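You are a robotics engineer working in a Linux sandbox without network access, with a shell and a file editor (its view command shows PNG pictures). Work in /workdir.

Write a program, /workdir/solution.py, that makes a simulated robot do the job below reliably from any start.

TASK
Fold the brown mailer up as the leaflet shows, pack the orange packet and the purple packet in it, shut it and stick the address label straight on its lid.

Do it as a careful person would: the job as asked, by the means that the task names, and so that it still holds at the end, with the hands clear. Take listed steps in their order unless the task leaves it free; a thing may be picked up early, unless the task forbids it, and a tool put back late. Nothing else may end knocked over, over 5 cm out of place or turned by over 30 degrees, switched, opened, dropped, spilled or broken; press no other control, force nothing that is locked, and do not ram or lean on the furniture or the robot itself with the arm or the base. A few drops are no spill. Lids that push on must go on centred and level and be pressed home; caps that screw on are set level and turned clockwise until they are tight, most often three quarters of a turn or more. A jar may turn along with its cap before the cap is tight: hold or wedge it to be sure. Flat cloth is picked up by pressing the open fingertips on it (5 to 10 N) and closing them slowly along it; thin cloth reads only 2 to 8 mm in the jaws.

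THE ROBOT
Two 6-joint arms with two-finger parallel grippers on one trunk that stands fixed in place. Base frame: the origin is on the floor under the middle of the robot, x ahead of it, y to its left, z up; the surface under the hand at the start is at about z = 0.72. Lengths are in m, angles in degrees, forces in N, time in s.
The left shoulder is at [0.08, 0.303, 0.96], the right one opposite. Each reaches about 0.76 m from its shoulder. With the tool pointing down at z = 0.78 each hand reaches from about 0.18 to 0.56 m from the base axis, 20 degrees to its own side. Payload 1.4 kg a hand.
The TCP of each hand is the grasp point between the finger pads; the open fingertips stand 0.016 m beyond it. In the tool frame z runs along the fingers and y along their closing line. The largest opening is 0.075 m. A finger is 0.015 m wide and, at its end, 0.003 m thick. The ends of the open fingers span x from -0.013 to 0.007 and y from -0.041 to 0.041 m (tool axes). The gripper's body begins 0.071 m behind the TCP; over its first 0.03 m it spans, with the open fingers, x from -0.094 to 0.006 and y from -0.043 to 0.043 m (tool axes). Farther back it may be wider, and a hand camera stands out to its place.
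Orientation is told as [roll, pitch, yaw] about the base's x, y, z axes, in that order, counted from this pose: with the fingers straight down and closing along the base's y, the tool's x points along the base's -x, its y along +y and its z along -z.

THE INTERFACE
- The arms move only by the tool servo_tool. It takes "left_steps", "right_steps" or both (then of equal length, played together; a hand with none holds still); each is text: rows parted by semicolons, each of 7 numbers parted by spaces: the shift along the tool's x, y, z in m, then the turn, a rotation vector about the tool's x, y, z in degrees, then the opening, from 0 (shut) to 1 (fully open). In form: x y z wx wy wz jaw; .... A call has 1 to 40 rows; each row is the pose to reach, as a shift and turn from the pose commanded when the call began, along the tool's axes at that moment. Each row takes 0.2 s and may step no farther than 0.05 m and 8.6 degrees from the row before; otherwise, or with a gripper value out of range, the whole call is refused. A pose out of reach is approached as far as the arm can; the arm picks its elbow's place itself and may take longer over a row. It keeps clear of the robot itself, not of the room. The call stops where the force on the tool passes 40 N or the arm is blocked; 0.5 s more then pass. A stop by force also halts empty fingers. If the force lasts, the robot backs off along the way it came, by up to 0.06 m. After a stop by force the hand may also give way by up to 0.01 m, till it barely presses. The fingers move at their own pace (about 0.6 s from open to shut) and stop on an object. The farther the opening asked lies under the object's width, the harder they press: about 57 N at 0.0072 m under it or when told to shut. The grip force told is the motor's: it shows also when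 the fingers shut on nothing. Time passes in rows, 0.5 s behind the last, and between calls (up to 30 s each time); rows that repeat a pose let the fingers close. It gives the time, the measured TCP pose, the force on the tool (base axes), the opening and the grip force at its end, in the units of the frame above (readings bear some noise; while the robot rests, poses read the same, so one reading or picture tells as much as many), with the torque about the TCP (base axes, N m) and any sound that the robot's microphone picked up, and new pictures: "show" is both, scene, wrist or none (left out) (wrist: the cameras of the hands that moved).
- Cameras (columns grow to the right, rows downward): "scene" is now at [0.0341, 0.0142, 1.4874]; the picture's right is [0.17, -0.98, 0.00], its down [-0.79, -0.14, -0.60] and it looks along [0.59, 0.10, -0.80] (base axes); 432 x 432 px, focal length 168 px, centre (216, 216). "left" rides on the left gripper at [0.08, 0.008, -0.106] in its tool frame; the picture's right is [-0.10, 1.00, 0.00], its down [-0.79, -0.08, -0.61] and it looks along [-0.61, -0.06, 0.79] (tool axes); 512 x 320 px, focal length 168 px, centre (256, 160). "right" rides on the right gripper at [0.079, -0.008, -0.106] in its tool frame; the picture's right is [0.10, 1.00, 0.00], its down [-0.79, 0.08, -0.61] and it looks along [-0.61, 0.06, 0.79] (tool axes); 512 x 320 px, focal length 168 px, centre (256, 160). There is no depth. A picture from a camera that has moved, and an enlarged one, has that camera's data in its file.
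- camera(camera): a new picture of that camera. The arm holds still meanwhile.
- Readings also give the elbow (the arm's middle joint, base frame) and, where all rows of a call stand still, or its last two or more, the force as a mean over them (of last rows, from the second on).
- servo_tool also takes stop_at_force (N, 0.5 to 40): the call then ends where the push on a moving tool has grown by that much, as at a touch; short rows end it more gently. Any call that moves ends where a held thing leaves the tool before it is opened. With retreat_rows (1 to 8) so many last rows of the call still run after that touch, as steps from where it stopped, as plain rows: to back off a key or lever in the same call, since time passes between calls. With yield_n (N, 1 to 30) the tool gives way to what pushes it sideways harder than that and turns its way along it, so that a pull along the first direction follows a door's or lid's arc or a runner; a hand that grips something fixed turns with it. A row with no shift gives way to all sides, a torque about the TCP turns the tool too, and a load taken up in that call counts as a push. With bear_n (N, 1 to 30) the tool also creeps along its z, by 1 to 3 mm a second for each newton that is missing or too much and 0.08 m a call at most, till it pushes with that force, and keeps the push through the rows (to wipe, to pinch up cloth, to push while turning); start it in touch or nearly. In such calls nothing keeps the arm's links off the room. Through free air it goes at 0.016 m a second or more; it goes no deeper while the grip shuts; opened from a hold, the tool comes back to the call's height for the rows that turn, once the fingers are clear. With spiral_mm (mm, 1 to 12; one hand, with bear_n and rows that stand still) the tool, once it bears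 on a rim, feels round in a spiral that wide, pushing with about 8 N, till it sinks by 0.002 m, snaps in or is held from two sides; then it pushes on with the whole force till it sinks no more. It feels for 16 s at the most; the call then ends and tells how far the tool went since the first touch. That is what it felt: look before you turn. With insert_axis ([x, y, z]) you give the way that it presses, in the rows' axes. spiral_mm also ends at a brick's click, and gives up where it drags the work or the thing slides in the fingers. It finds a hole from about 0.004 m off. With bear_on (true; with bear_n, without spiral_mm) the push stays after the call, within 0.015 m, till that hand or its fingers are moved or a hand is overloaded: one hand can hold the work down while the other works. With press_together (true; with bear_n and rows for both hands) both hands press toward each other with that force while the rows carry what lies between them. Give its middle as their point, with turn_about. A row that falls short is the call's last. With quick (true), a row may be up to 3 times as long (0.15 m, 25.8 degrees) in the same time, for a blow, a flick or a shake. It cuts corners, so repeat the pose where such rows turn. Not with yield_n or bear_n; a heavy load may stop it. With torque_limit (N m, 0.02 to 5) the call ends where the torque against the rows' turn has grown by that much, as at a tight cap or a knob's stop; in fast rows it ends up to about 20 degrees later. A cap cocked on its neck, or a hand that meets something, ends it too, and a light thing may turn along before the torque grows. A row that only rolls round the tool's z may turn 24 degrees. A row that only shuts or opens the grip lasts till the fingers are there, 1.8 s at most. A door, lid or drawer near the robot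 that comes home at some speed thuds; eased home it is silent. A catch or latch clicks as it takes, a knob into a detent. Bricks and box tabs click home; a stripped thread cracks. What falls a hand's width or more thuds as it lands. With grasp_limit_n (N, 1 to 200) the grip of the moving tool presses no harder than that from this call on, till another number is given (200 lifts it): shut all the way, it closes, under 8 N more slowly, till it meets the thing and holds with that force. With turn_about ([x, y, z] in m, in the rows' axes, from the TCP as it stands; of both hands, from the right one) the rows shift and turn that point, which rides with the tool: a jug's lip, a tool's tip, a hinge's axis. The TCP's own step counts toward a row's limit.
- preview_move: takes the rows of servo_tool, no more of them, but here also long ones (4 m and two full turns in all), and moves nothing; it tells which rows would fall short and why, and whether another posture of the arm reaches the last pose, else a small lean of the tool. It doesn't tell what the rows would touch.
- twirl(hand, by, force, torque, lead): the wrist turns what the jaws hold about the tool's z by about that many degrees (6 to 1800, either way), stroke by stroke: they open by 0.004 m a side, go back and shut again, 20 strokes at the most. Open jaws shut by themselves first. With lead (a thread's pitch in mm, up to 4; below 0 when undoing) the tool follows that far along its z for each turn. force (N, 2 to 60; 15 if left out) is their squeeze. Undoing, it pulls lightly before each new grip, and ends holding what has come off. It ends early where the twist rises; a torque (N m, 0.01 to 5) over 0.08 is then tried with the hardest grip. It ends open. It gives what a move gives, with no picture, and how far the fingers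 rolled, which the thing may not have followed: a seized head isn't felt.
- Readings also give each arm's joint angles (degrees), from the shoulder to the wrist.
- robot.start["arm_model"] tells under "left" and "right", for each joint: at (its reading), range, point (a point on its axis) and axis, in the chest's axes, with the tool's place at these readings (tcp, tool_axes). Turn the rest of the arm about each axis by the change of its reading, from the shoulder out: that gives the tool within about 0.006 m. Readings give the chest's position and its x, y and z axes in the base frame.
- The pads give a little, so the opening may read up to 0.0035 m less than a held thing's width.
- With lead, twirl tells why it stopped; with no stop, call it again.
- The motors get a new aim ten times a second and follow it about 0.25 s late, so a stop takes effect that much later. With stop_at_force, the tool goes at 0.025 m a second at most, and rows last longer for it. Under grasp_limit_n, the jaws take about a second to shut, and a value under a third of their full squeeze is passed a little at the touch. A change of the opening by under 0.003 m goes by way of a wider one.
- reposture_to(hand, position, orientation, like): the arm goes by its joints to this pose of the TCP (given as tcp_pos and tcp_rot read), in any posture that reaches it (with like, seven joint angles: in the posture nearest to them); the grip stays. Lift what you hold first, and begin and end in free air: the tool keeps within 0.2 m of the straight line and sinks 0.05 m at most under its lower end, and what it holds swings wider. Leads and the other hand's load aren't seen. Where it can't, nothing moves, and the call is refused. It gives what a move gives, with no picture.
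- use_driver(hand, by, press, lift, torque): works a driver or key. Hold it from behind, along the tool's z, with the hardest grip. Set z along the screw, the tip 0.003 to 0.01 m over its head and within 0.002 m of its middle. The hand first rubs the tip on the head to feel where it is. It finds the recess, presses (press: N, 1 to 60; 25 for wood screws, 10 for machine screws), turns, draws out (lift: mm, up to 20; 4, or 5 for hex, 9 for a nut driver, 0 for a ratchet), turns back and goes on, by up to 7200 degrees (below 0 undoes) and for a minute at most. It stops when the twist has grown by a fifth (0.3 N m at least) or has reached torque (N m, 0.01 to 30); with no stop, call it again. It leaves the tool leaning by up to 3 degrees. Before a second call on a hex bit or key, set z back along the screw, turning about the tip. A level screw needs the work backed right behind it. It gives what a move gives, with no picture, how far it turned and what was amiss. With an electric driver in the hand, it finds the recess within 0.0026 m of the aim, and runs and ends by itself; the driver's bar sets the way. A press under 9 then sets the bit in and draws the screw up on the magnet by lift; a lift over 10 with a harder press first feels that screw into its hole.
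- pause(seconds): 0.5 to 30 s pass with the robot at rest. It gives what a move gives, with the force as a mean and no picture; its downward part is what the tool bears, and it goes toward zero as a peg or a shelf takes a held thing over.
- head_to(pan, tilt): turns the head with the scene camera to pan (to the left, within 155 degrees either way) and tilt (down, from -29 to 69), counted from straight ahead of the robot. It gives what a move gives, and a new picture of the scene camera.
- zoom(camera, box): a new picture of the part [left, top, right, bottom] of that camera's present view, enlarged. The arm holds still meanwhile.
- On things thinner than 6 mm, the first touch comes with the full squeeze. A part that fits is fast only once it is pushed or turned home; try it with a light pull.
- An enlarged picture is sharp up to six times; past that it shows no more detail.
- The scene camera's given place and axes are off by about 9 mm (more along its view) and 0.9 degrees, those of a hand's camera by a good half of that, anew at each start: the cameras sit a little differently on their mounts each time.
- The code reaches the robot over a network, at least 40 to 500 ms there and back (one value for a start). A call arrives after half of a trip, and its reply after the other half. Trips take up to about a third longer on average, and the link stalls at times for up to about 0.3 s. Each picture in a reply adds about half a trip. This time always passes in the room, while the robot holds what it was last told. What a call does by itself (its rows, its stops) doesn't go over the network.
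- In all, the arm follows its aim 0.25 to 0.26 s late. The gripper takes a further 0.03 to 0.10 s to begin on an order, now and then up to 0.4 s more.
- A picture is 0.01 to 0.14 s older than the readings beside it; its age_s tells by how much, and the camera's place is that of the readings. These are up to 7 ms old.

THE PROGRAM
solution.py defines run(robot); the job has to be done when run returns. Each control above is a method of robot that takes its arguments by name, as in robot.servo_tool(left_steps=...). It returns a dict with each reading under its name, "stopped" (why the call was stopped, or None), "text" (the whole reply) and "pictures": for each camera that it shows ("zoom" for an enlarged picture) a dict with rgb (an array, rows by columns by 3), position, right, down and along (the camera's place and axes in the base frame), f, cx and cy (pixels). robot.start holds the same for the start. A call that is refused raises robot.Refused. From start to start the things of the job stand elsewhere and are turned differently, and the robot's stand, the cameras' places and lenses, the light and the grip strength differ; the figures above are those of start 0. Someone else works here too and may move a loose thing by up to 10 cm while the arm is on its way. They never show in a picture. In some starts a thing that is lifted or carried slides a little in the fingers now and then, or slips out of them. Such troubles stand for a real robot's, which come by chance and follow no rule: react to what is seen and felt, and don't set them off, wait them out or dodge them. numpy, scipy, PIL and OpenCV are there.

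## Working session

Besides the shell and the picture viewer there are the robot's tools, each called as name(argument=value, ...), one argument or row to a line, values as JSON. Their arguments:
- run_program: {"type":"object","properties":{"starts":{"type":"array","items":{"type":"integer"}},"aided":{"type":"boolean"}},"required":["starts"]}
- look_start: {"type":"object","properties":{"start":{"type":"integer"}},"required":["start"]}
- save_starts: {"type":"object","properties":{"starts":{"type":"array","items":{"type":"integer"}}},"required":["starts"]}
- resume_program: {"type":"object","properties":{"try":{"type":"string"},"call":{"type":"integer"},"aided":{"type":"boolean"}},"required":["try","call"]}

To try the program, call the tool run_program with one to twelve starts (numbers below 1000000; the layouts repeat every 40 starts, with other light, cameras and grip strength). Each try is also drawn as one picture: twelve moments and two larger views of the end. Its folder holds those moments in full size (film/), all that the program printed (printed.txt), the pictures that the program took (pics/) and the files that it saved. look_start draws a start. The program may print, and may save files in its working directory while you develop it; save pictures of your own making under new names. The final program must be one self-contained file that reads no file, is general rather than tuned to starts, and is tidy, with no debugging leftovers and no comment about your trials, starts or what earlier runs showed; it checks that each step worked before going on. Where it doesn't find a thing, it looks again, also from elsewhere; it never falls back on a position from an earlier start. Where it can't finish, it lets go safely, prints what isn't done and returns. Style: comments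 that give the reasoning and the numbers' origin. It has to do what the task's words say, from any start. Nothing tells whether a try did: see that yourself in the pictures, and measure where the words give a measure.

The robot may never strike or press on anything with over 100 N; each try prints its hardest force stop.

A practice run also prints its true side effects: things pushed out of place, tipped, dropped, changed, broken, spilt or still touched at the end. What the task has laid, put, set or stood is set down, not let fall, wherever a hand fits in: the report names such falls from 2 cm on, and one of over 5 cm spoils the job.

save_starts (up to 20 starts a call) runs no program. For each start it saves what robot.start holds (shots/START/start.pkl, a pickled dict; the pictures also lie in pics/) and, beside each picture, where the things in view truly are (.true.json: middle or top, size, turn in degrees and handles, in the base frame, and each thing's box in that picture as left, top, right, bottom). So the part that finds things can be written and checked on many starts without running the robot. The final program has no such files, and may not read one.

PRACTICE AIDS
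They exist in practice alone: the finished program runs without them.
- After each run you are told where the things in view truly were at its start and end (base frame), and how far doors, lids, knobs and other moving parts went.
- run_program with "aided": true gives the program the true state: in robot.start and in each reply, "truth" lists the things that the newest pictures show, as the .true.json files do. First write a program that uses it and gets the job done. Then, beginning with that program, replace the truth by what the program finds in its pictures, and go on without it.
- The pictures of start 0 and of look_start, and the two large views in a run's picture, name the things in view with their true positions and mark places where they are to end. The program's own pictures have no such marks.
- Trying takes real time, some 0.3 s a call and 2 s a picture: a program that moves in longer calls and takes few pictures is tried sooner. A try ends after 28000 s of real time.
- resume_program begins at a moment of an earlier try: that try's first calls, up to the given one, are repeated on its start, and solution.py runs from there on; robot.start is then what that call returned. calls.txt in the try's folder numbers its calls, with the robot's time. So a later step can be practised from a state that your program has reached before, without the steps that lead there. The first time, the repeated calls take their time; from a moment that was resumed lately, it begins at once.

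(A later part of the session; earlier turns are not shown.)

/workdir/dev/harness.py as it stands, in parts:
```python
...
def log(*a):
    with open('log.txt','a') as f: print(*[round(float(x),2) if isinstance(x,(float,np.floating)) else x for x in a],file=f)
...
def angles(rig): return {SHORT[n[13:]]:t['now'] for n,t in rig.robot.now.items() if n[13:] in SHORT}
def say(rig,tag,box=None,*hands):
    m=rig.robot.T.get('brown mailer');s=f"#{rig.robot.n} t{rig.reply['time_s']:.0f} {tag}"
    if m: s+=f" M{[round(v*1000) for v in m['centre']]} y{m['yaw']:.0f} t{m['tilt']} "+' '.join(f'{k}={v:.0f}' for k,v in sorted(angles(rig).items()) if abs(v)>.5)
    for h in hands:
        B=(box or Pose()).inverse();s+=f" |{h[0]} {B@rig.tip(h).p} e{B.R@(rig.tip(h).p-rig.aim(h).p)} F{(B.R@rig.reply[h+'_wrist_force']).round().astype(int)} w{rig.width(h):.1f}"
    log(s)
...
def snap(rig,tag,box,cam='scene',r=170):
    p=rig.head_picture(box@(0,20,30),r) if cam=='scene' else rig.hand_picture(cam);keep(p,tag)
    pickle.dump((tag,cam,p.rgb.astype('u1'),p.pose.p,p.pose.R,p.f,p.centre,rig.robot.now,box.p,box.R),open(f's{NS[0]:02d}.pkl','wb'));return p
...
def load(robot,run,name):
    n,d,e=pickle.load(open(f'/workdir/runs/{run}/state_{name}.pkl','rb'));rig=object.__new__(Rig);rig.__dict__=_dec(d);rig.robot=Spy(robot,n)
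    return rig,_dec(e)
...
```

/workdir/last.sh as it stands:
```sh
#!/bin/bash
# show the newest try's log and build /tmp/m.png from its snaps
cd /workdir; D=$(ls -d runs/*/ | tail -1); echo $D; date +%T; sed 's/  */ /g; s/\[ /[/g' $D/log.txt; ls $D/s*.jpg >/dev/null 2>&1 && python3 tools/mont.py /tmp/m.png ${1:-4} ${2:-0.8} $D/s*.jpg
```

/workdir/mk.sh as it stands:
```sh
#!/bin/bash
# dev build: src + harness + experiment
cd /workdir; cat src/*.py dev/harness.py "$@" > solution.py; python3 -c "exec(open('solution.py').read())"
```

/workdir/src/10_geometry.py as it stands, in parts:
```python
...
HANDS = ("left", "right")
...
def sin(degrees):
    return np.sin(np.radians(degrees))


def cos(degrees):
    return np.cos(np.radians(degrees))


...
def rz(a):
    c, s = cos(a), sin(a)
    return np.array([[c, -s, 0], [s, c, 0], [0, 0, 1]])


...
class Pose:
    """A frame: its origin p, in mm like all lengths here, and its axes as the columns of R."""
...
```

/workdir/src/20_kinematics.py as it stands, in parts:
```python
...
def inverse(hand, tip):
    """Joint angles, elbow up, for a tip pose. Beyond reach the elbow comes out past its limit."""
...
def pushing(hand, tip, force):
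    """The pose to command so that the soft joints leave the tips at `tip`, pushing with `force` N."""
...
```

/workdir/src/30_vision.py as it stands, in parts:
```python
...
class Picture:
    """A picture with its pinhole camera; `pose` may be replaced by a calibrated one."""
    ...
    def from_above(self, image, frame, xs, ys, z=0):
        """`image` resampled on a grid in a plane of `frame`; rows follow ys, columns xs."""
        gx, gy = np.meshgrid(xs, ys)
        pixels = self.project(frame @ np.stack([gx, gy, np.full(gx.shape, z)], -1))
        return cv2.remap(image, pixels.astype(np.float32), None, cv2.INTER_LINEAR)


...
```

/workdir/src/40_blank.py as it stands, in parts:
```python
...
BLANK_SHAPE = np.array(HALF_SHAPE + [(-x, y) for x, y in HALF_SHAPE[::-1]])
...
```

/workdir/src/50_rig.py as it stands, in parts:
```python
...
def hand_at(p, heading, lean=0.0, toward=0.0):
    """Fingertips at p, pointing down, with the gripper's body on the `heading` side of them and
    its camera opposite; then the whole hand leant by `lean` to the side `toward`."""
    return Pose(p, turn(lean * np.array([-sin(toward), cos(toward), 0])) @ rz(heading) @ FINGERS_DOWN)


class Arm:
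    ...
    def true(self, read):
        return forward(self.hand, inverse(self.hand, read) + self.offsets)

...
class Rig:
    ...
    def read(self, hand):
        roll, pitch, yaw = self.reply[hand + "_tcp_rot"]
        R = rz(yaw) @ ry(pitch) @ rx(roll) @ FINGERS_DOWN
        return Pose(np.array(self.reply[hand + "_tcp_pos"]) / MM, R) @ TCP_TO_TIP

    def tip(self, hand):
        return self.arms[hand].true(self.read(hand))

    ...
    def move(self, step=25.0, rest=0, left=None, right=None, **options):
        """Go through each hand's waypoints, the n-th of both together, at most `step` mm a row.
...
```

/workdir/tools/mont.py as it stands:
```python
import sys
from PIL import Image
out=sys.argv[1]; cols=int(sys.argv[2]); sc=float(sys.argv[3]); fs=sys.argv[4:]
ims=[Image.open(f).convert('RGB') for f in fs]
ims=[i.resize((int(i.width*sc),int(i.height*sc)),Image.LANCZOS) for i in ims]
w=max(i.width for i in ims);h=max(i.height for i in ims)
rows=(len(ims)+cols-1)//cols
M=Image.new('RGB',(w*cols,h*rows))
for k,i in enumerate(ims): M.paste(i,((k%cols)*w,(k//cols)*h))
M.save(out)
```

```bash
cd /workdir && cat src/30_vision.py src/40_blank.py dev/handmodel.py; ls runs; ls runs/012_start1; ls start0 start0/pics
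```

```text
# ---------------------------------------------------------------- pictures

class Picture:
    """A picture with its pinhole camera; `pose` may be replaced by a calibrated one."""

    def __init__(self, data):
        self.rgb = np.asarray(data["rgb"], np.float32)
        axes = np.column_stack([data["right"], data["down"], data["along"]])
        self.pose = Pose(np.array(data["position"]) / MM, Rotation.from_matrix(axes).as_matrix())
        self.f = data["f"]
        self.centre = np.array([data["cx"], data["cy"]]) - 0.5
        self.smooth = gaussian_filter(self.rgb, (0.7, 0.7, 0))
        red, green, _ = np.moveaxis(self.smooth, -1, 0)
        # Card is redder and the mat greener than grey, however bright the light is.
        self.redness = (red - green) / (red + green + 10)

    def project(self, points, pose=None):
        seen = (pose or self.pose).inverse() @ points
        return seen[..., :2] / np.maximum(seen[..., 2:], 1) * self.f + self.centre

    def rays(self, pixels):
        flat = (np.asarray(pixels, float) - self.centre) / self.f
        return np.concatenate([flat, np.ones_like(flat[..., :1])], -1) @ self.pose.R.T

    def on_level(self, pixels, z):
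        rays = self.rays(pixels)
        return self.pose.p + rays * (z - self.pose.p[2]) / rays[..., 2:]

    def holds(self, pixels, margin=3):
        size = np.array(self.rgb.shape[1::-1])
        return ((pixels >= margin) & (pixels < size - 1 - margin)).all(-1)

    def from_above(self, image, frame, xs, ys, z=0):
        """`image` resampled on a grid in a plane of `frame`; rows follow ys, columns xs."""
        gx, gy = np.meshgrid(xs, ys)
        pixels = self.project(frame @ np.stack([gx, gy, np.full(gx.shape, z)], -1))
        return cv2.remap(image, pixels.astype(np.float32), None, cv2.INTER_LINEAR)


def sample(image, pixels):
    if image.ndim == 3:
        return np.stack([sample(image[..., c], pixels) for c in range(image.shape[2])], -1)
    return map_coordinates(image, [pixels[..., 1], pixels[..., 0]], order=1, mode="nearest")


def points_along(lines, spacing, inset=0.0):
    """Points on polylines, kept `inset` from each corner, and the lines' directions there."""
    points, directions = [], []
    for line in lines:
        for a, b in zip(np.array(line, float), np.array(line[1:], float)):
            length = np.linalg.norm(b - a)
            if length > 2 * inset:
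                for s in np.linspace(inset, length - inset, max(2, int(length / spacing))):
                    points.append(a + (b - a) * s / length)
                    directions.append((b - a) / length)
    return np.array(points), np.array(directions)


def edge_in_picture(picture, points, directions, pose=None):
    """Pixels of points on edges, and the unit normals of those edges in the picture."""
    pixels = picture.project(points, pose)
    along = unit(picture.project(points + 0.1 * directions, pose) - pixels + 1e-12)
    return pixels, np.stack([-along[..., 1], along[..., 0]], -1)


# Outline of one open finger as its hand's camera sees it, in the fingertips' frame.
FINGER_OUTLINE = np.array([(3.2, 50.2, -33.3), (4.2, 46.1, -25.9), (4.8, 40.9, 1.2), (6, 37.5, -1),
                           (-6, 38.1, 1.5), (-32.5, 39.4, -23)])


def camera_shift_from_fingers(pictures, mount):
    """How far a hand's camera sits from its given mount, by where it sees the open fingers."""
    points, directions = points_along([FINGER_OUTLINE, FINGER_OUTLINE * (1, -1, 1)], 1.0, 0.3)
    _, normals = edge_in_picture(pictures[0], points, directions, mount)
    best = np.zeros(3)
    for step, count in ((1.5, 12), (0.5, 4), (0.15, 4)):
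        ticks = np.arange(-count, count + 1) * step
        shifts = best + np.stack(np.meshgrid(ticks, ticks, ticks[::2]), -1).reshape(-1, 3) @ mount.R.T
        pixels = pictures[0].project(points - shifts[:, None], mount).astype(np.float32)
        across = (normals * max(step, 1)).astype(np.float32)
        score = 0
        for picture in pictures:
            one, other = (cv2.remap(picture.smooth, pixels + s * across, None, cv2.INTER_LINEAR)
                          for s in (1, -1))
            score = score + np.sqrt(np.linalg.norm(one - other, axis=-1)).mean(1)
        best = shifts[score.argmax()]
    return best


# --------------------------------------------------------------- the blank
# The mailer's frame: origin on the table under the middle of its floor, x toward the
# right wall, y toward the lid. Sizes are measured on pictures of the flat blank.

CARD = 3.0
SLOT = [(74.3, 16.5), (74.3, 38.5), (78.7, 38.5), (78.7, 16.5), (74.3, 16.5)]
# Cut edges of the right half, with the card to their left. The narrow slits are left out.
HALF_OUTLINE = [
    [(10, -107), (80, -107)], [(80, -105.2), (102, -103.7), (127.8, -90), (127.8, -59)],
    [(128, -54), (138.2, -54)], [(138.2, -50), (197.7, -47), (197.7, -38)],
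    [(197.7, -17), (197.7, 17)], [(197.7, 38), (197.7, 47), (138.2, 50)], [(138.2, 54), (128, 54)],
    [(127.8, 59), (127.8, 90), (102, 103.7), (80, 105.2)], [(117.5, 153), (117.5, 186), (72, 202.5)],
    [(67, 211), (67, 235)], [(45, 257.7), (0, 257.7)],
    SLOT, [(x, -y) for x, y in SLOT[::-1]]]
BLANK_EDGES = ([[(x, y, CARD / 2) for x, y in line] for line in HALF_OUTLINE]
               + [[(-x, y, CARD / 2) for x, y in line[::-1]] for line in HALF_OUTLINE])
HALF_SHAPE = [(80, -107), (102, -104), (128, -90), (128, -54), (138, -54), (198, -47), (198, 47),
              (138, 54), (128, 54), (128, 90), (102, 104), (76, 108), (98, 124), (117.5, 153),
              (117.5, 186), (72, 203), (67, 240), (50, 258)]
BLANK_SHAPE = np.array(HALF_SHAPE + [(-x, y) for x, y in HALF_SHAPE[::-1]])


def on_table(x, y, yaw):
    return Pose((x, y, TABLE_Z), rz(yaw))


def search_blank(picture):
    """Rough pose of the flat blank: its shape, turned in steps, matched to the view from above."""
    cell = 4
    xs, ys = np.arange(-200, 1100, cell), np.arange(-750, 750, cell)
    redness = picture.from_above(picture.redness, on_table(0, 0, 0), xs, ys)
    middle = redness[np.ix_(abs(ys) < 350, (xs > 250) & (xs < 650))]
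    mat, card = np.percentile(middle, [20, 90])
    cardlike = np.clip((redness - (mat + card) / 2) / (card - mat) * 4, -1, 1).astype(np.float32)
    best = (-np.inf,)
    for yaw in range(0, 360, 4):
        shape = np.zeros((151, 151), np.uint8)
        cv2.fillPoly(shape, [np.rint(BLANK_SHAPE @ rz(yaw)[:2, :2].T / cell + 75).astype(np.int32)], 1)
        template = (2.0 * shape - cv2.dilate(shape, np.ones((11, 11)))).astype(np.float32)
        _, score, _, (column, row) = cv2.minMaxLoc(cv2.matchTemplate(cardlike, template, cv2.TM_CCORR))
        best = max(best, (score / abs(template).sum(), xs[column + 75], ys[row + 75], yaw))
    return on_table(*best[1:]), best[0]


def find_cut_edges(picture, points, directions, pose, reach):
    """Where, within `reach` pixels of each expected edge point, card gives way to the mat."""
    pixels, normals = edge_in_picture(picture, points, directions, pose)
    offsets = np.arange(-reach - 2, reach + 2.01, 0.25)
    probes = pixels[:, None] + normals[:, None] * offsets[:, None]
    red, redness = sample(picture.smooth[..., 0], probes), sample(picture.redness, probes)
    inside = picture.holds(pixels)
    if inside.sum() < 20:
        return pixels, normals, np.zeros(len(pixels), bool)
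    mat, card = np.percentile(redness[inside], [10, 85])
    step = ((red[:, 5:-11] - red[:, 11:-5]) * (redness[:, :-16] > 0.3 * mat + 0.7 * card)
            * (np.minimum(redness[:, 16:], redness[:, 12:-4]) < 0.4 * mat + 0.6 * card))
    found = pixels + normals * offsets[8:-8][step.argmax(1)][:, None]
    return found, normals, inside & (step.max(1) > 8)


def camera_from_edges(picture, pose, edges=BLANK_EDGES, reaches=(25, 15, 8, 4, 3)):
    """The camera's pose in the mailer's frame, refined from `pose`, and how many points fit."""
    points, directions = points_along(edges, 2.5, 2)
    fitting = 0
    for reach in reaches:
        found, normals, good = find_cut_edges(picture, points, directions, pose, reach)
        if good.sum() < 20:
            return pose, 0

        def moved(v):
            return Pose(pose.p + v[:3], turn(v[3:]) @ pose.R)

        def misses(v):
            return ((picture.project(points[good], moved(v)) - found[good]) * normals[good]).sum(1)

        fit = least_squares(misses, np.zeros(6), loss="cauchy", f_scale=reach / 6)
        pose, fitting = moved(fit.x), int((abs(fit.fun) < 1).sum())
    return pose, fitting


# offline: point clouds of the hand for clearance checks
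from scipy.spatial import cKDTree
def _box(lo,hi,s=8):
    g=np.stack(np.meshgrid(*[np.linspace(a,b,max(2,int((b-a)/s)+1)) for a,b in zip(lo,hi)]),-1).reshape(-1,3)
    return g[((g==lo)|(g==hi)).any(1)]
def _cyl(a,b,r):
    a=np.array(a,float);b=np.array(b,float);d=unit(b-a);u=unit(np.cross(d,(.3,.5,.81)));v=np.cross(d,u)
    return np.array([a+(b-a)*t+r*(u*cos(k)+v*sin(k)) for t in np.linspace(0,1,int(np.linalg.norm(b-a)/8)+2) for k in range(0,360,20)]+[a,b])
def finger_pts(op):
    P=[]
    for z in np.linspace(0,-80,21):
        x1=np.interp(-z,[0,80],[6,8]);x0=np.interp(-z,[0,42,66,80],[-6,-50,-92,-92]);y0=op/2-z*.05;y1=op/2+np.interp(-z,[0,26,60,80],[3.3,8.6,25,30])
        for x in np.linspace(x0,x1,int((x1-x0)/6)+2):
            for y in(y0,y1,-y0,-y1):P.append((x,y,z))
    return np.array(P)
BODY=np.vstack([_box((-94,-43,-100),(6,43,-83)),_cyl((-44,0,-100),(-44,0,-205),30),_box((-94,-15,-122),(-70,15,-100))])
CAM=np.vstack([_box((74,-18,-148),(102,18,-120)),_cyl((-14,0,-137),(80,0,-137),5)])
def arm_parts(h,T,op=0):
    q=inverse(h,T);b=arm_base(h);R=rz(q[0]);e=b+R@(20*X+ry(q[1])@(0,0,264));Rf=R@ry(q[1]+q[2]);w=e+Rf@(245,0,60);Rw=R@ry(q[1]+q[2]+q[3])
    return dict(finger=T@finger_pts(op),body=T@BODY,cam=T@CAM,fore=_cyl(e+Rf@(40,0,55),w,32),w4=Pose(w,Rw)@_cyl((0,-35,0),(0,35,0),30),w5=Pose(w,Rw)@_cyl((74,0,30),(74,0,88),30))
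def gap(A,B):
    return min((cKDTree(a).query(b)[0].min(),k,l) for k,a in A.items() for l,b in B.items())
003_start0
004_start1
005_start1
006_start1
007_start1
008_start1
009_start1
010_start1
011_start1
012_start1
calls.txt
film
film.png
log.txt
pics
printed.txt
s01.jpg
s01.pkl
s02.jpg
s02.pkl
s03.jpg
s03.pkl
solution.py
state_a45.pkl
state_hold.pkl
start0:
pics

start0/pics:
000_left.json
000_left.png
000_right.json
000_right.png
000_scene.json
000_scene.png
```

View /workdir/start0/pics/000_scene.png

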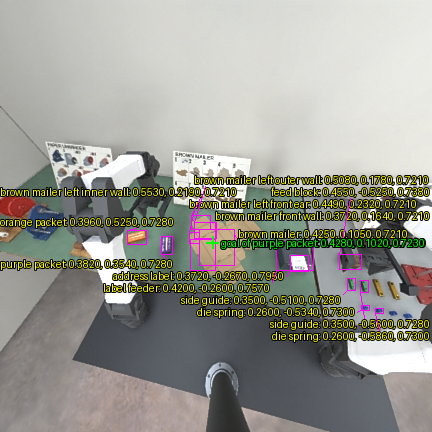

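```bash
cd /workdir && ./last.sh 3 1.0; cat runs/012_start1/printed.txt | head -30; python3 -c "
import json
t=json.load(open([__import__('glob').glob('shots/1/pics/*scene*.true.json')][0][0]))
for x in (t if isinstance(t,list) else t.get('things',t)): print(x)
" | cut -c1-400 | head -20
```

```text
runs/012_start1/
15:53:57
#28 t52 hold M[414, -24, 721] y-91 t0 |l [-211.7 -0.8 -4.3] e[-0.2 -0.7 0.8] F[0 -3 1] w0.1 |r [44.2 -5.5 -4.3] e[-8.8 12.2 13.9] F[-2 4 28] w74.8
SAVED hold call 28
#29 t53 f0 M[414, -24, 721] y-91 t0 |l [-209.5 -1.2 -4.3] e[-8. -1.1 0.8] F[-7 1 6] w0.1
#30 t54 f3 M[413, -24, 721] y-91 t0 |l [-198.9 -0.1 -3.3] e[-5.7 -0.7 -0.7] F[-3 -1 0] w0.1
#31 t56 f6 M[413, -24, 721] y-91 t0 |l [-197.8 -0.5 -3.5] e[-12.9 -1.7 -3.6] F[-7 5 0] w0.1
#33 t58 a0 M[413, -24, 721] y-91 t0 Lo=1 |l [-198.1 -0.6 -0.7] e[-12. -1.7 -5. ] F[-4 5 -2] w0.1
#34 t59 a2 M[413, -24, 721] y-91 t0 |l [-189.2 0.4 6.2] e[-3. -0.7 -1.9] F[-1 -2 -3] w0.1
#35 t60 a4 M[413, -24, 721] y-91 t0 |l [-188.8 0.9 9.8] e[-2.6 -0.2 -2. ] F[-1 1 -3] w0.1
#36 t62 a8 M[413, -24, 721] y-91 t0 |l [-188. 1.3 17.1] e[-2.3 0.3 -2.2] F[1 2 -3] w0.1
#37 t63 a12 M[413, -24, 721] y-91 t0 |l [-187. 1.3 24.1] e[-2.3 0.2 -2.6] F[0 0 -2] w0.1
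#38 t65 a20 M[413, -24, 721] y-91 t0 |l [-181.6 1.1 39.7] e[-0.2 0. -1.4] F[-1 1 -3] w0.1
#39 t67 a30 M[413, -24, 721] y-91 t0 |l [-174.6 0.8 56.9] e[0. -0.3 -1. ] F[-1 1 -2] w0.1
#40 t70 a45 M[413, -24, 721] y-91 t0 |l [-159.1 1. 78.7] e[0.3 -0.2 -0.9] F[-1 0 -2] w0.1
#42 t70 M[413, -24, 721] y-91 t0 
SAVED a45 call 42
#43 t73 rel M[413, -24, 721] y-91 t0 |l [-228.1 0.2 79.6] e[1.9 0.2 -0.4] F[1 2 -1] w0.1
{'name': 'brown mailer', 'centre': [0.414, -0.024, 0.721], 'size': [0.166, 0.105, 0.003], 'yaw': -91.0, 'tilt': 0, 'foot_top_z': [0.72, 0.723], 'box': [189, 253, 228, 279]}
{'name': 'orange packet', 'centre': [0.505, 0.259, 0.728], 'size': [0.092, 0.048, 0.016], 'yaw': 54.0, 'tilt': 0, 'foot_top_z': [0.72, 0.736], 'box': [134, 245, 157, 262]}
{'name': 'brown mailer inside', 'top': [0.418, -0.024, 0.723], 'size': [0.122, 0.078], 'yaw': -91.0}
{'name': 'purple packet', 'centre': [0.601, 0.2, 0.728], 'size': [0.092, 0.048, 0.016], 'yaw': 85.0, 'tilt': 0, 'foot_top_z': [0.72, 0.736], 'box': [149, 230, 170, 240]}
{'name': 'address label', 'centre': [0.459, -0.368, 0.795], 'size': [0.06, 0.07, 0.0], 'yaw': -84.0, 'tilt': 0, 'foot_top_z': [0.795, 0.796], 'box': [274, 232, 292, 247]}
{'name': 'brown mailer right front ear', 'centre': [0.333, -0.125, 0.721], 'handles': [[0.337, -0.143, 0.721]], 'moves': 'turns', 'axis': [-1.0, 0.01, 0.0], 'pivot': [0.332, -0.102, 0.721], 'now': -0.0, 'shut_open': [90.0, 0.0], 'box': [227, 274, 240, 287]}
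{'name': 'pin cap', 'centre': [0.38, 0.535, 0.738], 'size': [0.02, 0.02, 0.016], 'yaw': -47.0, 'tilt': 90, 'foot_top_z': [0.728, 0.748], 'box': [68, 284, 75, 290]}
{'name': 'brown mailer right wall top', 'centre': [0.412, -0.166, 0.721], 'moves': 'turns', 'axis': [-1.0, 0.01, 0.0], 'pivot': [0.412, -0.162, 0.721], 'now': 0.0, 'shut_open': [90.0, 0.0]}
{'name': 'brown mailer right outer wall', 'centre': [0.412, -0.135, 0.721], 'moves': 'turns', 'axis': [-1.0, 0.01, 0.0], 'pivot': [0.412, -0.107, 0.721], 'now': -0.0, 'shut_open': [90.0, 0.0], 'box': [225, 252, 241, 275]}
{'name': 'brown mailer right inner wall', 'centre': [0.411, -0.196, 0.721], 'handles': [[0.411, -0.215, 0.721]], 'moves': 'turns', 'axis': [-1.0, 0.01, 0.0], 'pivot': [0.411, -0.169, 0.721], 'now': 0.0, 'shut_open': [90.0, 0.0], 'box': [240, 251, 254, 272]}
{'name': 'brown mailer front wall', 'centre': [0.334, -0.023, 0.721], 'moves': 'turns', 'axis': [0.01, 1.0, 0.0], 'pivot': [0.361, -0.023, 0.721], 'now': 0.0, 'shut_open': [90.0, 0.0], 'box': [190, 274, 229, 291]}
{'name': 'wooden hub', 'centre': [0.39, 0.615, 0.746], 'size': [0.035, 0.035, 0.045], 'yaw': -118.0, 'tilt': 90, 'foot_top_z': [0.728, 0.763], 'box': [49, 281, 59, 291]}
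{'name': 'axle cap', 'centre': [0.445, 0.534, 0.742], 'size': [0.029, 0.029, 0.018], 'yaw': 81.0, 'tilt': 90, 'foot_top_z': [0.728, 0.757], 'box': [72, 267, 81, 275]}
{'name': 'brown mailer right back ear', 'centre': [0.491, -0.128, 0.721], 'handles': [[0.487, -0.145, 0.721]], 'moves': 'turns', 'axis': [-1.0, 0.01, 0.0], 'pivot': [0.493, -0.105, 0.721], 'now': 0.0, 'shut_open': [90.0, 0.0], 'box': [222, 243, 233, 252]}
{'name': 'bobbin cradle', 'centre': [0.465, 0.58, 0.73], 'size': [0.15, 0.24, 0.02], 'yaw': -90.0, 'tilt': 0, 'foot_top_z': [0.72, 0.74], 'box': [38, 245, 96, 301]}
{'name': 'brown mailer back wall', 'centre': [0.494, -0.025, 0.721], 'moves': 'turns', 'axis': [-0.01, -1.0, 0.0], 'pivot': [0.466, -0.024, 0.721], 'now': -0.0, 'shut_open': [90.0, 0.0], 'box': [189, 243, 224, 256]}
```

View /tmp/m.png

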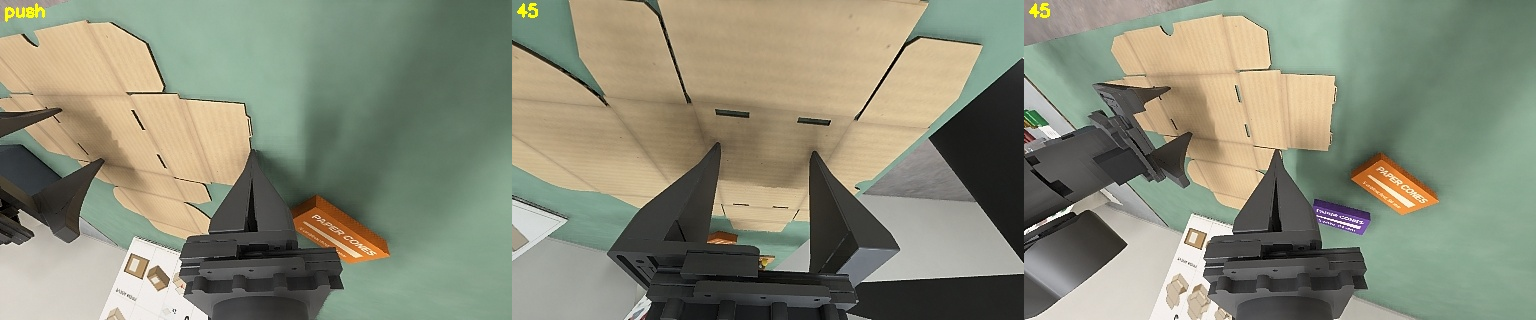

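```bash
cd /workdir && cat > dev/e1.py <<'E'
def main(robot):
    rig,e=load(robot,'006_start1','cal');B=e['B']
    hr=lambda z,F=(0,0,0):pushing('right',B@hand_at((40,0,z),180,15,0),B.R@F)
    def hl(x,z,lean,F=(0,0,0),op=60):
        H=hand_at((-x,0,z),90,lean,180)
        s=np.sign(H.R[0,1])
        return pushing('left',B@H@Pose((0,s*op/2,0)),B.R@F),op
    rig.move(right=[hr(40),hr(10)],left=[hl(210,120,8),hl(210,20,8)])
    rig.move(4,right=hr(0));rig.move(4,right=hr(0,(0,0,-18)));say(rig,'hold',B,*HANDS)
    for lean,f,step in((8,5,6),(8,10,12),(25,6,6),(25,10,12),(8,2,6)):
        rig.move(10,left=[hl(208,40,lean),hl(208,10,lean)])
        rig.move(4,left=[hl(208,-3,lean,(0,0,-3)),hl(198,-3,lean,(0,0,-3)),hl(198,-3,lean,(f,0,-3))]);say(rig,f'push {lean} {f}',B,'left')
        rig.move(step,left=[hl(86+112*cos(a),112*sin(a)-3,lean,(f*cos(a),0,-f*sin(a))) for a in(0,6,12,18,24)]);say(rig,'up',B,'left')
        if angles(rig).get('Lo',0)>5:
            snap(rig,'24',B,'left');robot.pause(seconds=3);snap(rig,'24',B,'left');say(rig,'wait',B,'left')
            rig.move(step,left=[hl(86+112*cos(a),112*sin(a)-3,lean,(f*cos(a),0,-f*sin(a))) for a in(30,40,50,60)]);say(rig,'60',B,'left')
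            snap(rig,'60',B,'left')
            rig.move(10,left=hl(230,100,lean));say(rig,'rel',B,'left');snap(rig,'rel',B,'left');say(rig,'rel')
            break
E
./mk.sh dev/e1.py
```

```text
(no output)
```

resume_program(
  try="006_start1",
  call=25,
  aided=true,
)

```text
start 1: the program ran to its end; ended at 78 s after 16 calls; force stops 0; side effects: ord mailer is still touched; picture: runs/013_start1/film.png
truly, at the start (base frame, m): brown mailer middle [0.414, -0.024, 0.721], turned -91.0 degrees; orange packet middle [0.505, 0.259, 0.728], turned 54.0 degrees; brown mailer inside top [0.418, -0.024, 0.723], turned -91.0 degrees; purple packet middle [0.601, 0.2, 0.728], turned 85.0 degrees; address label middle [0.459, -0.368, 0.795], turned -84.0 degrees; brown mailer right front ear middle [0.333, -0.125, 0.721], turned to -0.0 degrees (shut 90.0, open 0.0); pin cap middle [0.38, 0.535, 0.738], turned -47.0 degrees; brown mailer right wall top middle [0.412, -0.166, 0.721], turned to 0.0 degrees (shut 90.0, open 0.0); brown mailer right outer wall middle [0.412, -0.135, 0.721], turned to -0.0 degrees (shut 90.0, open 0.0); brown mailer right inner wall middle [0.411, -0.196, 0.721], turned to 0.0 degrees (shut 90.0, open 0.0); brown mailer front wall middle [0.334, -0.023, 0.721], turned to 0.0 degrees (shut 90.0, open 0.0); wooden hub middle [0.39, 0.615, 0.746], turned -118.0 degrees; axle cap middle [0.445, 0.534, 0.742], turned 81.0 degrees; brown mailer right back ear middle [0.491, -0.128, 0.721], turned to 0.0 degrees (shut 90.0, open 0.0); bobbin cradle middle [0.465, 0.58, 0.73], turned -90.0 degrees; brown mailer back wall middle [0.494, -0.025, 0.721], turned to -0.0 degrees (shut 90.0, open 0.0)
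truly, at the end (base frame, m): brown mailer middle [0.413, -0.024, 0.721], turned -91.0 degrees; orange packet middle [0.505, 0.259, 0.728], turned 54.0 degrees; brown mailer inside top [0.417, -0.024, 0.723], turned -91.0 degrees; purple packet middle [0.601, 0.2, 0.728], turned 85.0 degrees; brown mailer right outer wall middle [0.412, -0.135, 0.721], turned to 0.0 degrees (shut 90.0, open 0.0); brown mailer back wall middle [0.494, -0.025, 0.722], turned to 0.0 degrees (shut 90.0, open 0.0); brown mailer front wall middle [0.334, -0.023, 0.722], turned to 0.0 degrees (shut 90.0, open 0.0); brown mailer right back ear middle [0.49, -0.128, 0.721], turned to 0.0 degrees (shut 90.0, open 0.0); brown mailer left inner wall middle [0.416, 0.143, 0.748], turned to 0.0 degrees (shut 90.0, open 0.0); brown mailer right front ear middle [0.333, -0.125, 0.722], turned to 0.0 degrees (shut 90.0, open 0.0); brown mailer left wall top middle [0.416, 0.116, 0.734], turned to 16.1 degrees (shut 90.0, open 0.0); brown mailer right inner wall middle [0.411, -0.196, 0.722], turned to -0.0 degrees (shut 90.0, open 0.0); brown mailer left outer wall middle [0.415, 0.087, 0.727], turned to 11.7 degrees (shut 90.0, open 0.0); brown mailer lid middle [0.572, -0.026, 0.722], turned to -0.0 degrees (shut 90.0, open 0.0); brown mailer right lid wing middle [0.571, -0.118, 0.721], turned to 0.0 degrees (shut 90.0, open 0.0); brown mailer left back ear middle [0.494, 0.078, 0.722], turned to -0.0 degrees (shut 90.0, open 0.0)
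truly, parts that move: brown mailer right front ear turns from 90 (shut) to 0 (open) degrees: -0 at the start, -0 to -0 on the way, 0 at the end; brown mailer right wall top turns from 90 (shut) to 0 (open) degrees: 0 at the start, 0 to 0 on the way, -0 at the end; brown mailer right outer wall turns from 90 (shut) to 0 (open) degrees: -0 at the start, -0 to -0 on the way, 0 at the end; brown mailer right inner wall turns from 90 (shut) to 0 (open) degrees: 0 at the start, 0 to 0 on the way, -0 at the end; brown mailer front wall turns from 90 (shut) to 0 (open) degrees: 0 at the start, 0 to 0 on the way, 0 at the end; brown mailer right back ear turns from 90 (shut) to 0 (open) degrees: 0 at the start, 0 to 0 on the way, 0 at the end; brown mailer back wall turns from 90 (shut) to 0 (open) degrees: -0 at the start, -0 to -0 on the way, 0 at the end; brown mailer left inner wall turns from 90 (shut) to 0 (open) degrees: 0 at the start, -0.1 to 14.5 on the way, 0 at the end
```

```bash
cd /workdir && ./last.sh 2 1.0
```

```text
runs/013_start1/
15:56:15
#28 t50 hold M[414, -24, 721] y-91 t0 |l [-183.2 -1. 24.2] e[-2.9 -1. 0. ] F[1 -1 2] w60.1 |r [43.1 -4. -2.5] e[-8.6 11.9 14. ] F[0 3 26] w74.9
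#30 t56 push 8 5 M[413, -24, 721] y-91 t0 |l [-166.3 -1.1 1. ] e[-12.5 -4.1 -0.3] F[-5 -6 2] w60.2
#31 t58 up M[413, -24, 721] y-91 t0 |l [-148.1 1.5 45. ] e[-3.1 -1.3 -2.4] F[0 1 -2] w59.7
#33 t65 push 8 10 M[413, -24, 721] y-91 t0 |l [-164.2 -0.9 1. ] e[-26.1 -6.6 -4.1] F[-10 -5 3] w60.7
#34 t66 up M[413, -24, 721] y-91 t0 Li=14 Lo=7 Lt=16 |l [-154.3 0.4 42.6] e[-22.8 -4.8 -6. ] F[-5 1 -1] w60.5
#36 t66 wait M[413, -24, 721] y-91 t0 Li=14 Lo=6 Lt=20 |l [-154.3 0.4 42.6] e[-22.8 -4.8 -6. ] F[-5 1 -1] w60.5
#37 t74 60 M[413, -24, 721] y-91 t0 Li=11 Lo=36 Lt=38 |l [-104.6 0.6 92.1] e[-4.5 -3.3 0.5] F[-4 -5 0] w60.0
#39 t77 rel M[413, -24, 721] y-91 t0 Lo=12 Lt=16 |l [-199.6 -0.2 103.6] e[0.7 -0.2 -0.6] F[1 5 -2] w60.1
#40 t77 rel M[413, -24, 721] y-91 t0 Lo=12 Lt=16
```

View /tmp/m.png

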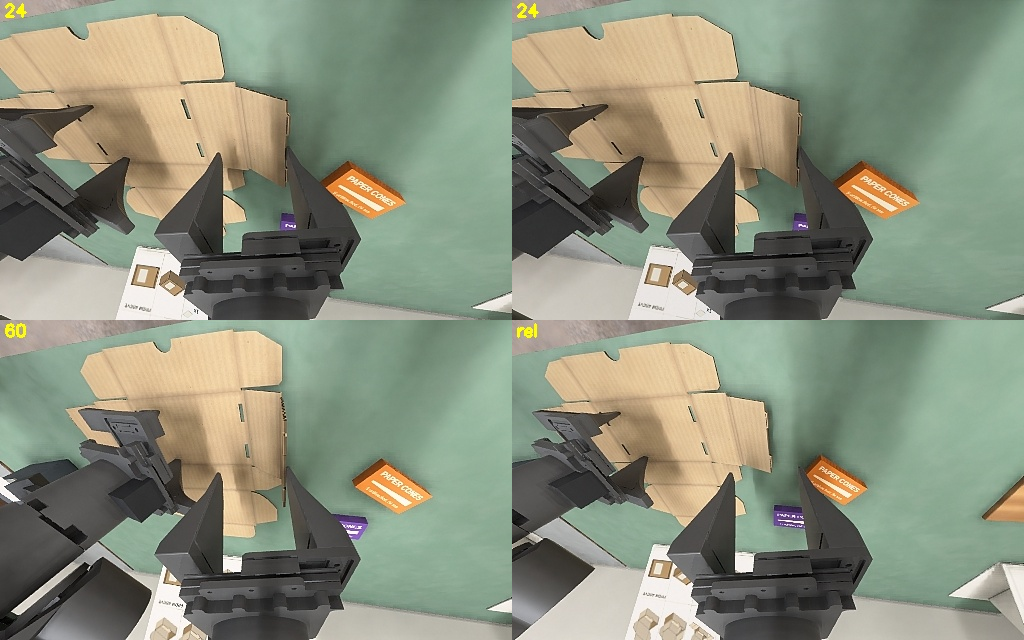

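```bash
cd /workdir
cat > dev/e1.py <<'E'
def main(robot):
    rig,e=load(robot,'006_start1','cal');B=e['B']
    hr=lambda z,F=(0,0,0):pushing('right',B@hand_at((40,0,z),180,15,0),B.R@F)
    def hl(x,z,lean,F=(0,0,0),op=60):
        H=hand_at((-x,0,z),90,lean,180)
        s=np.sign(H.R[0,1])
        return pushing('left',B@H@Pose((0,s*(op/2 if op else -3.3),0)),B.R@F),op
    rig.move(right=[hr(40),hr(10)],left=[hl(210,120,8),hl(210,20,8)])
    rig.move(4,right=hr(0));rig.move(4,right=hr(0,(0,0,-18)));say(rig,'hold',B,*HANDS)
    for op,lean in((60,5),(60,14),(60,28),(0,5),(0,14)):
      for f,step in((4,3),(4,15),(7,3),(7,15),(10,3),(10,15)):
        h=lambda x,z,F=(0,0,0):hl(x,z,lean,F,op)
        rig.move(12,left=[h(208,30),h(208,6)])
        rig.move(6,left=[h(208,-3,(0,0,-3)),h(198,-3,(f,0,-3))]);p0=B.inverse()@rig.tip('left').p;F0=B.R.T@rig.reply['left_wrist_force']
        rig.move(step,left=[h(86+112*cos(a),112*sin(a)-3,(f*cos(a),0,-f*sin(a))) for a in(6,12)])
        A=angles(rig);log(op,lean,f,step,p0,F0.round(),[round(A.get(k,99)) for k in('Lo','Lt','Li')],B.inverse()@rig.tip('left').p)
    say(rig,'end')
E
./mk.sh dev/e1.py
```

```text
(no output)
```

resume_program(
  try="006_start1",
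  call=25,
  aided=true,
)

```text
start 1: the program ran to its end; ended at 238 s after 93 calls; force stops 0; side effects: ord mailer is still touched; picture: runs/014_start1/film.png
truly, at the start (base frame, m): brown mailer middle [0.414, -0.024, 0.721], turned -91.0 degrees; orange packet middle [0.505, 0.259, 0.728], turned 54.0 degrees; brown mailer inside top [0.418, -0.024, 0.723], turned -91.0 degrees; purple packet middle [0.601, 0.2, 0.728], turned 85.0 degrees; address label middle [0.459, -0.368, 0.795], turned -84.0 degrees; brown mailer right front ear middle [0.333, -0.125, 0.721], turned to -0.0 degrees (shut 90.0, open 0.0); pin cap middle [0.38, 0.535, 0.738], turned -47.0 degrees; brown mailer right wall top middle [0.412, -0.166, 0.721], turned to 0.0 degrees (shut 90.0, open 0.0); brown mailer right outer wall middle [0.412, -0.135, 0.721], turned to -0.0 degrees (shut 90.0, open 0.0); brown mailer right inner wall middle [0.411, -0.196, 0.721], turned to 0.0 degrees (shut 90.0, open 0.0); brown mailer front wall middle [0.334, -0.023, 0.721], turned to 0.0 degrees (shut 90.0, open 0.0); wooden hub middle [0.39, 0.615, 0.746], turned -118.0 degrees; axle cap middle [0.445, 0.534, 0.742], turned 81.0 degrees; brown mailer right back ear middle [0.491, -0.128, 0.721], turned to 0.0 degrees (shut 90.0, open 0.0); bobbin cradle middle [0.465, 0.58, 0.73], turned -90.0 degrees; brown mailer back wall middle [0.494, -0.025, 0.721], turned to -0.0 degrees (shut 90.0, open 0.0)
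truly, at the end (base frame, m): brown mailer middle [0.413, -0.025, 0.721], turned -91.0 degrees; orange packet middle [0.505, 0.259, 0.728], turned 54.0 degrees; brown mailer inside top [0.417, -0.025, 0.723], turned -91.0 degrees; purple packet middle [0.601, 0.2, 0.728], turned 85.0 degrees; brown mailer left inner wall middle [0.416, 0.147, 0.723], turned to 1.5 degrees (shut 90.0, open 0.0); brown mailer left wall top middle [0.416, 0.117, 0.722], turned to 1.6 degrees (shut 90.0, open 0.0); brown mailer right outer wall middle [0.411, -0.136, 0.722], turned to 0.1 degrees (shut 90.0, open 0.0); brown mailer left outer wall middle [0.415, 0.086, 0.721], turned to -0.0 degrees (shut 90.0, open 0.0); brown mailer back wall middle [0.493, -0.027, 0.721], turned to 0.0 degrees (shut 90.0, open 0.0); brown mailer front wall middle [0.333, -0.024, 0.722], turned to 0.1 degrees (shut 90.0, open 0.0); brown mailer right back ear middle [0.49, -0.129, 0.722], turned to 0.0 degrees (shut 90.0, open 0.0); brown mailer right wall top middle [0.41, -0.167, 0.722], turned to -0.0 degrees (shut 90.0, open 0.0); brown mailer right front ear middle [0.332, -0.126, 0.722], turned to 0.0 degrees (shut 90.0, open 0.0); brown mailer left back ear middle [0.494, 0.076, 0.722], turned to -0.0 degrees (shut 90.0, open 0.0); brown mailer left front ear middle [0.336, 0.079, 0.722], turned to 0.0 degrees (shut 90.0, open 0.0); brown mailer right inner wall middle [0.41, -0.197, 0.722], turned to -0.0 degrees (shut 90.0, open 0.0)
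truly, parts that move: brown mailer right front ear turns from 90 (shut) to 0 (open) degrees: -0 at the start, -0 to -0 on the way, 0 at the end; brown mailer right wall top turns from 90 (shut) to 0 (open) degrees: 0 at the start, 0 to 0 on the way, -0 at the end; brown mailer right outer wall turns from 90 (shut) to 0 (open) degrees: -0 at the start, -0 to 0.1 on the way, 0.1 at the end; brown mailer right inner wall turns from 90 (shut) to 0 (open) degrees: 0 at the start, 0 to 0 on the way, -0 at the end; brown mailer front wall turns from 90 (shut) to 0 (open) degrees: 0 at the start, 0 to 0.1 on the way, 0.1 at the end; brown mailer right back ear turns from 90 (shut) to 0 (open) degrees: 0 at the start, 0 to 0 on the way, 0 at the end; brown mailer back wall turns from 90 (shut) to 0 (open) degrees: -0 at the start, -0 to -0 on the way, 0 at the end; brown mailer left inner wall turns from 90 (shut) to 0 (open) degrees: 0 at the start, 0 to 10.4 on the way, 1.5 at the end
```

```bash
cd /workdir && ./last.sh 2 1.0
```

```text
runs/014_start1/
16:02:07
#28 t50 hold M[414, -24, 721] y-91 t0 |l [-183.2 -1. 24.2] e[-2.9 -1. 0. ] F[1 -1 2] w60.1 |r [43.1 -4. -2.5] e[-8.6 11.9 14. ] F[0 3 26] w74.9
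60 5 4 3 [-166.5 -1.2 -0.6] [-4. -5. 4.] [6, 5, 4] [-164.3 -0.5 21.3]
60 5 4 15 [-166.2 -1.2 -0.9] [-6. -7. 4.] [7, 4, 4] [-164.2 -0.3 21.1]
60 5 7 3 [-164.7 -0.2 -0.1] [-4. 7. 1.] [5, 7, 6] [-162.8 0.2 20.7]
60 5 7 15 [-164.7 -0.4 -0.3] [-9. -6. 2.] [5, 6, 6] [-162.5 0.2 21.6]
60 5 10 3 [-163.5 0.2 -0.5] [-11. -5. 2.] [2, 9, 8] [-161.6 0.7 20.6]
60 5 10 15 [-163.8 -1. 0. ] [-12. -6. 2.] [4, 8, 8] [-161.3 -0.4 22.2]
60 14 4 3 [-167. 0.3 4.1] [-5. -5. 3.] [7, 4, 4] [-165.3 0.9 26. ]
60 14 4 15 [-166.8 -1.4 4. ] [-2. 3. 3.] [7, 4, 4] [-164.6 -0.8 25.8]
60 14 7 3 [-165.7 -0.3 4.3] [-6. -0. 2.] [6, 6, 5] [-163.8 0.3 25.4]
60 14 7 15 [-166. -0.4 4. ] [-6. -7. 4.] [4, 7, 7] [-163.2 0.1 26.3]
60 14 10 3 [-164.6 -0.2 5.1] [-10. -7. 2.] [0, 0, 0] [-142.3 2.5 32. ]
60 14 10 15 [-164.6 -0. 4.6] [-8. 3. 4.] [0, 0, 0] [-151.5 0.4 28.7]
60 28 4 3 [-170.1 -2. 10.7] [-3. -5. 6.] [0, 0, 0] [-160.9 -0.1 37.7]
60 28 4 15 [-169.8 -0.1 11.3] [-3. -0. 2.] [1, 0, 0] [-163. 1. 36.]
60 28 7 3 [-168.8 -0. 11.2] [-6. 4. 5.] [0, 0, 1] [-156.5 0.3 38.4]
60 28 7 15 [-168.6 -1.2 11.5] [-6. -1. 3.] [0, 0, 1] [-157.2 -1.8 36.9]
60 28 10 3 [-167.6 -1.4 11.8] [-9. -2. 2.] [1, 1, 1] [-148.9 0.6 39.9]
60 28 10 15 [-167.3 -0.6 11.6] [-11. 0. 4.] [5, 8, 8] [-163.1 0. 32.6]
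0 5 4 3 [-197.9 0.1 -3.5] [-3. 5. 2.] [7, 6, 5] [-195.5 0.9 18.5]
0 5 4 15 [-198. 1.5 -3.7] [-5. 1. 1.] [7, 6, 5] [-195.5 2.1 19.4]
0 5 7 3 [-196.9 2. -3.3] [-7. -1. 2.] [5, 7, 7] [-194.3 2.5 18.5]
0 5 7 15 [-196.6 1.7 -3.3] [-8. -5. 2.] [4, 8, 8] [-193.8 2.3 18.1]
0 5 10 3 [-195.6 2.3 -3. ] [-11. -5. 3.] [1, 11, 10] [-192.5 2.9 18.8]
0 5 10 15 [-195.7 1.3 -3.7] [-9. 4. 2.] [2, 10, 10] [-192.5 1.5 17.9]
0 14 4 3 [-197.6 0.3 -3. ] [-2. -2. 2.] [7, 6, 5] [-195.1 0.7 19.2]
0 14 4 15 [-197.3 0.2 -3.7] [-4. -5. 3.] [7, 6, 5] [-194.9 0.7 19.2]
0 14 7 3 [-196.3 1. -3.3] [-7. -2. -0.] [4, 8, 7] [-193.6 1.4 18.7]
0 14 7 15 [-196.5 0.8 -3.1] [-4. 0. 1.] [0, 1, 1] [-185. 0.5 21.5]
0 14 10 3 [-195.7 0.7 -3.1] [-7. 4. -1.] [0, 1, 1] [-175.1 0.2 24. ]
0 14 10 15 [-195.4 0.6 -2.8] [-10. -2. 2.] [0, 2, 2] [-174.3 1.1 23.5]
#118 t238 end M[413, -25, 721] y-91 t0 Li=2 Lt=2
```

```bash
cd /workdir
cat dev/lib.py; cat > /tmp/a.py <<'E'
exec(open('/workdir/dev/lib.py').read())
import pickle
ims=[]
for s in range(40):
    st=pickle.load(open(f'shots/{s}/start.pkl','rb'));p=Picture(st['pictures']['scene'])
    F=Pose((0,0,720),rz(-90))
    xs=np.arange(-560,560,4.);ys=np.arange(860,100,-4.)
    im=np.ascontiguousarray(p.from_above(p.rgb,F,xs,ys)[...,::-1].astype('u1'))
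    P=BLANK_SHAPE+(0,390)
    cv2.polylines(im,[np.c_[(P[:,0]+560)/4,(860-P[:,1])/4].astype('i4')],True,(0,0,255),1)
    cv2.putText(im,str(s),(2,14),0,.5,(0,255,255),2);ims.append(im)
cv2.imwrite('/tmp/m.png',np.vstack([np.hstack(ims[i:i+7]+[ims[0]*0]*(7-len(ims[i:i+7]))) for i in range(0,40,7)]))
E
python3 /tmp/a.py
```

```text
import glob,pickle,json,sys,time
for _f in sorted(glob.glob('/workdir/src/*.py')): exec(compile(open(_f).read(),_f,'exec'))
np.set_printoptions(precision=1,suppress=True,linewidth=170)
```

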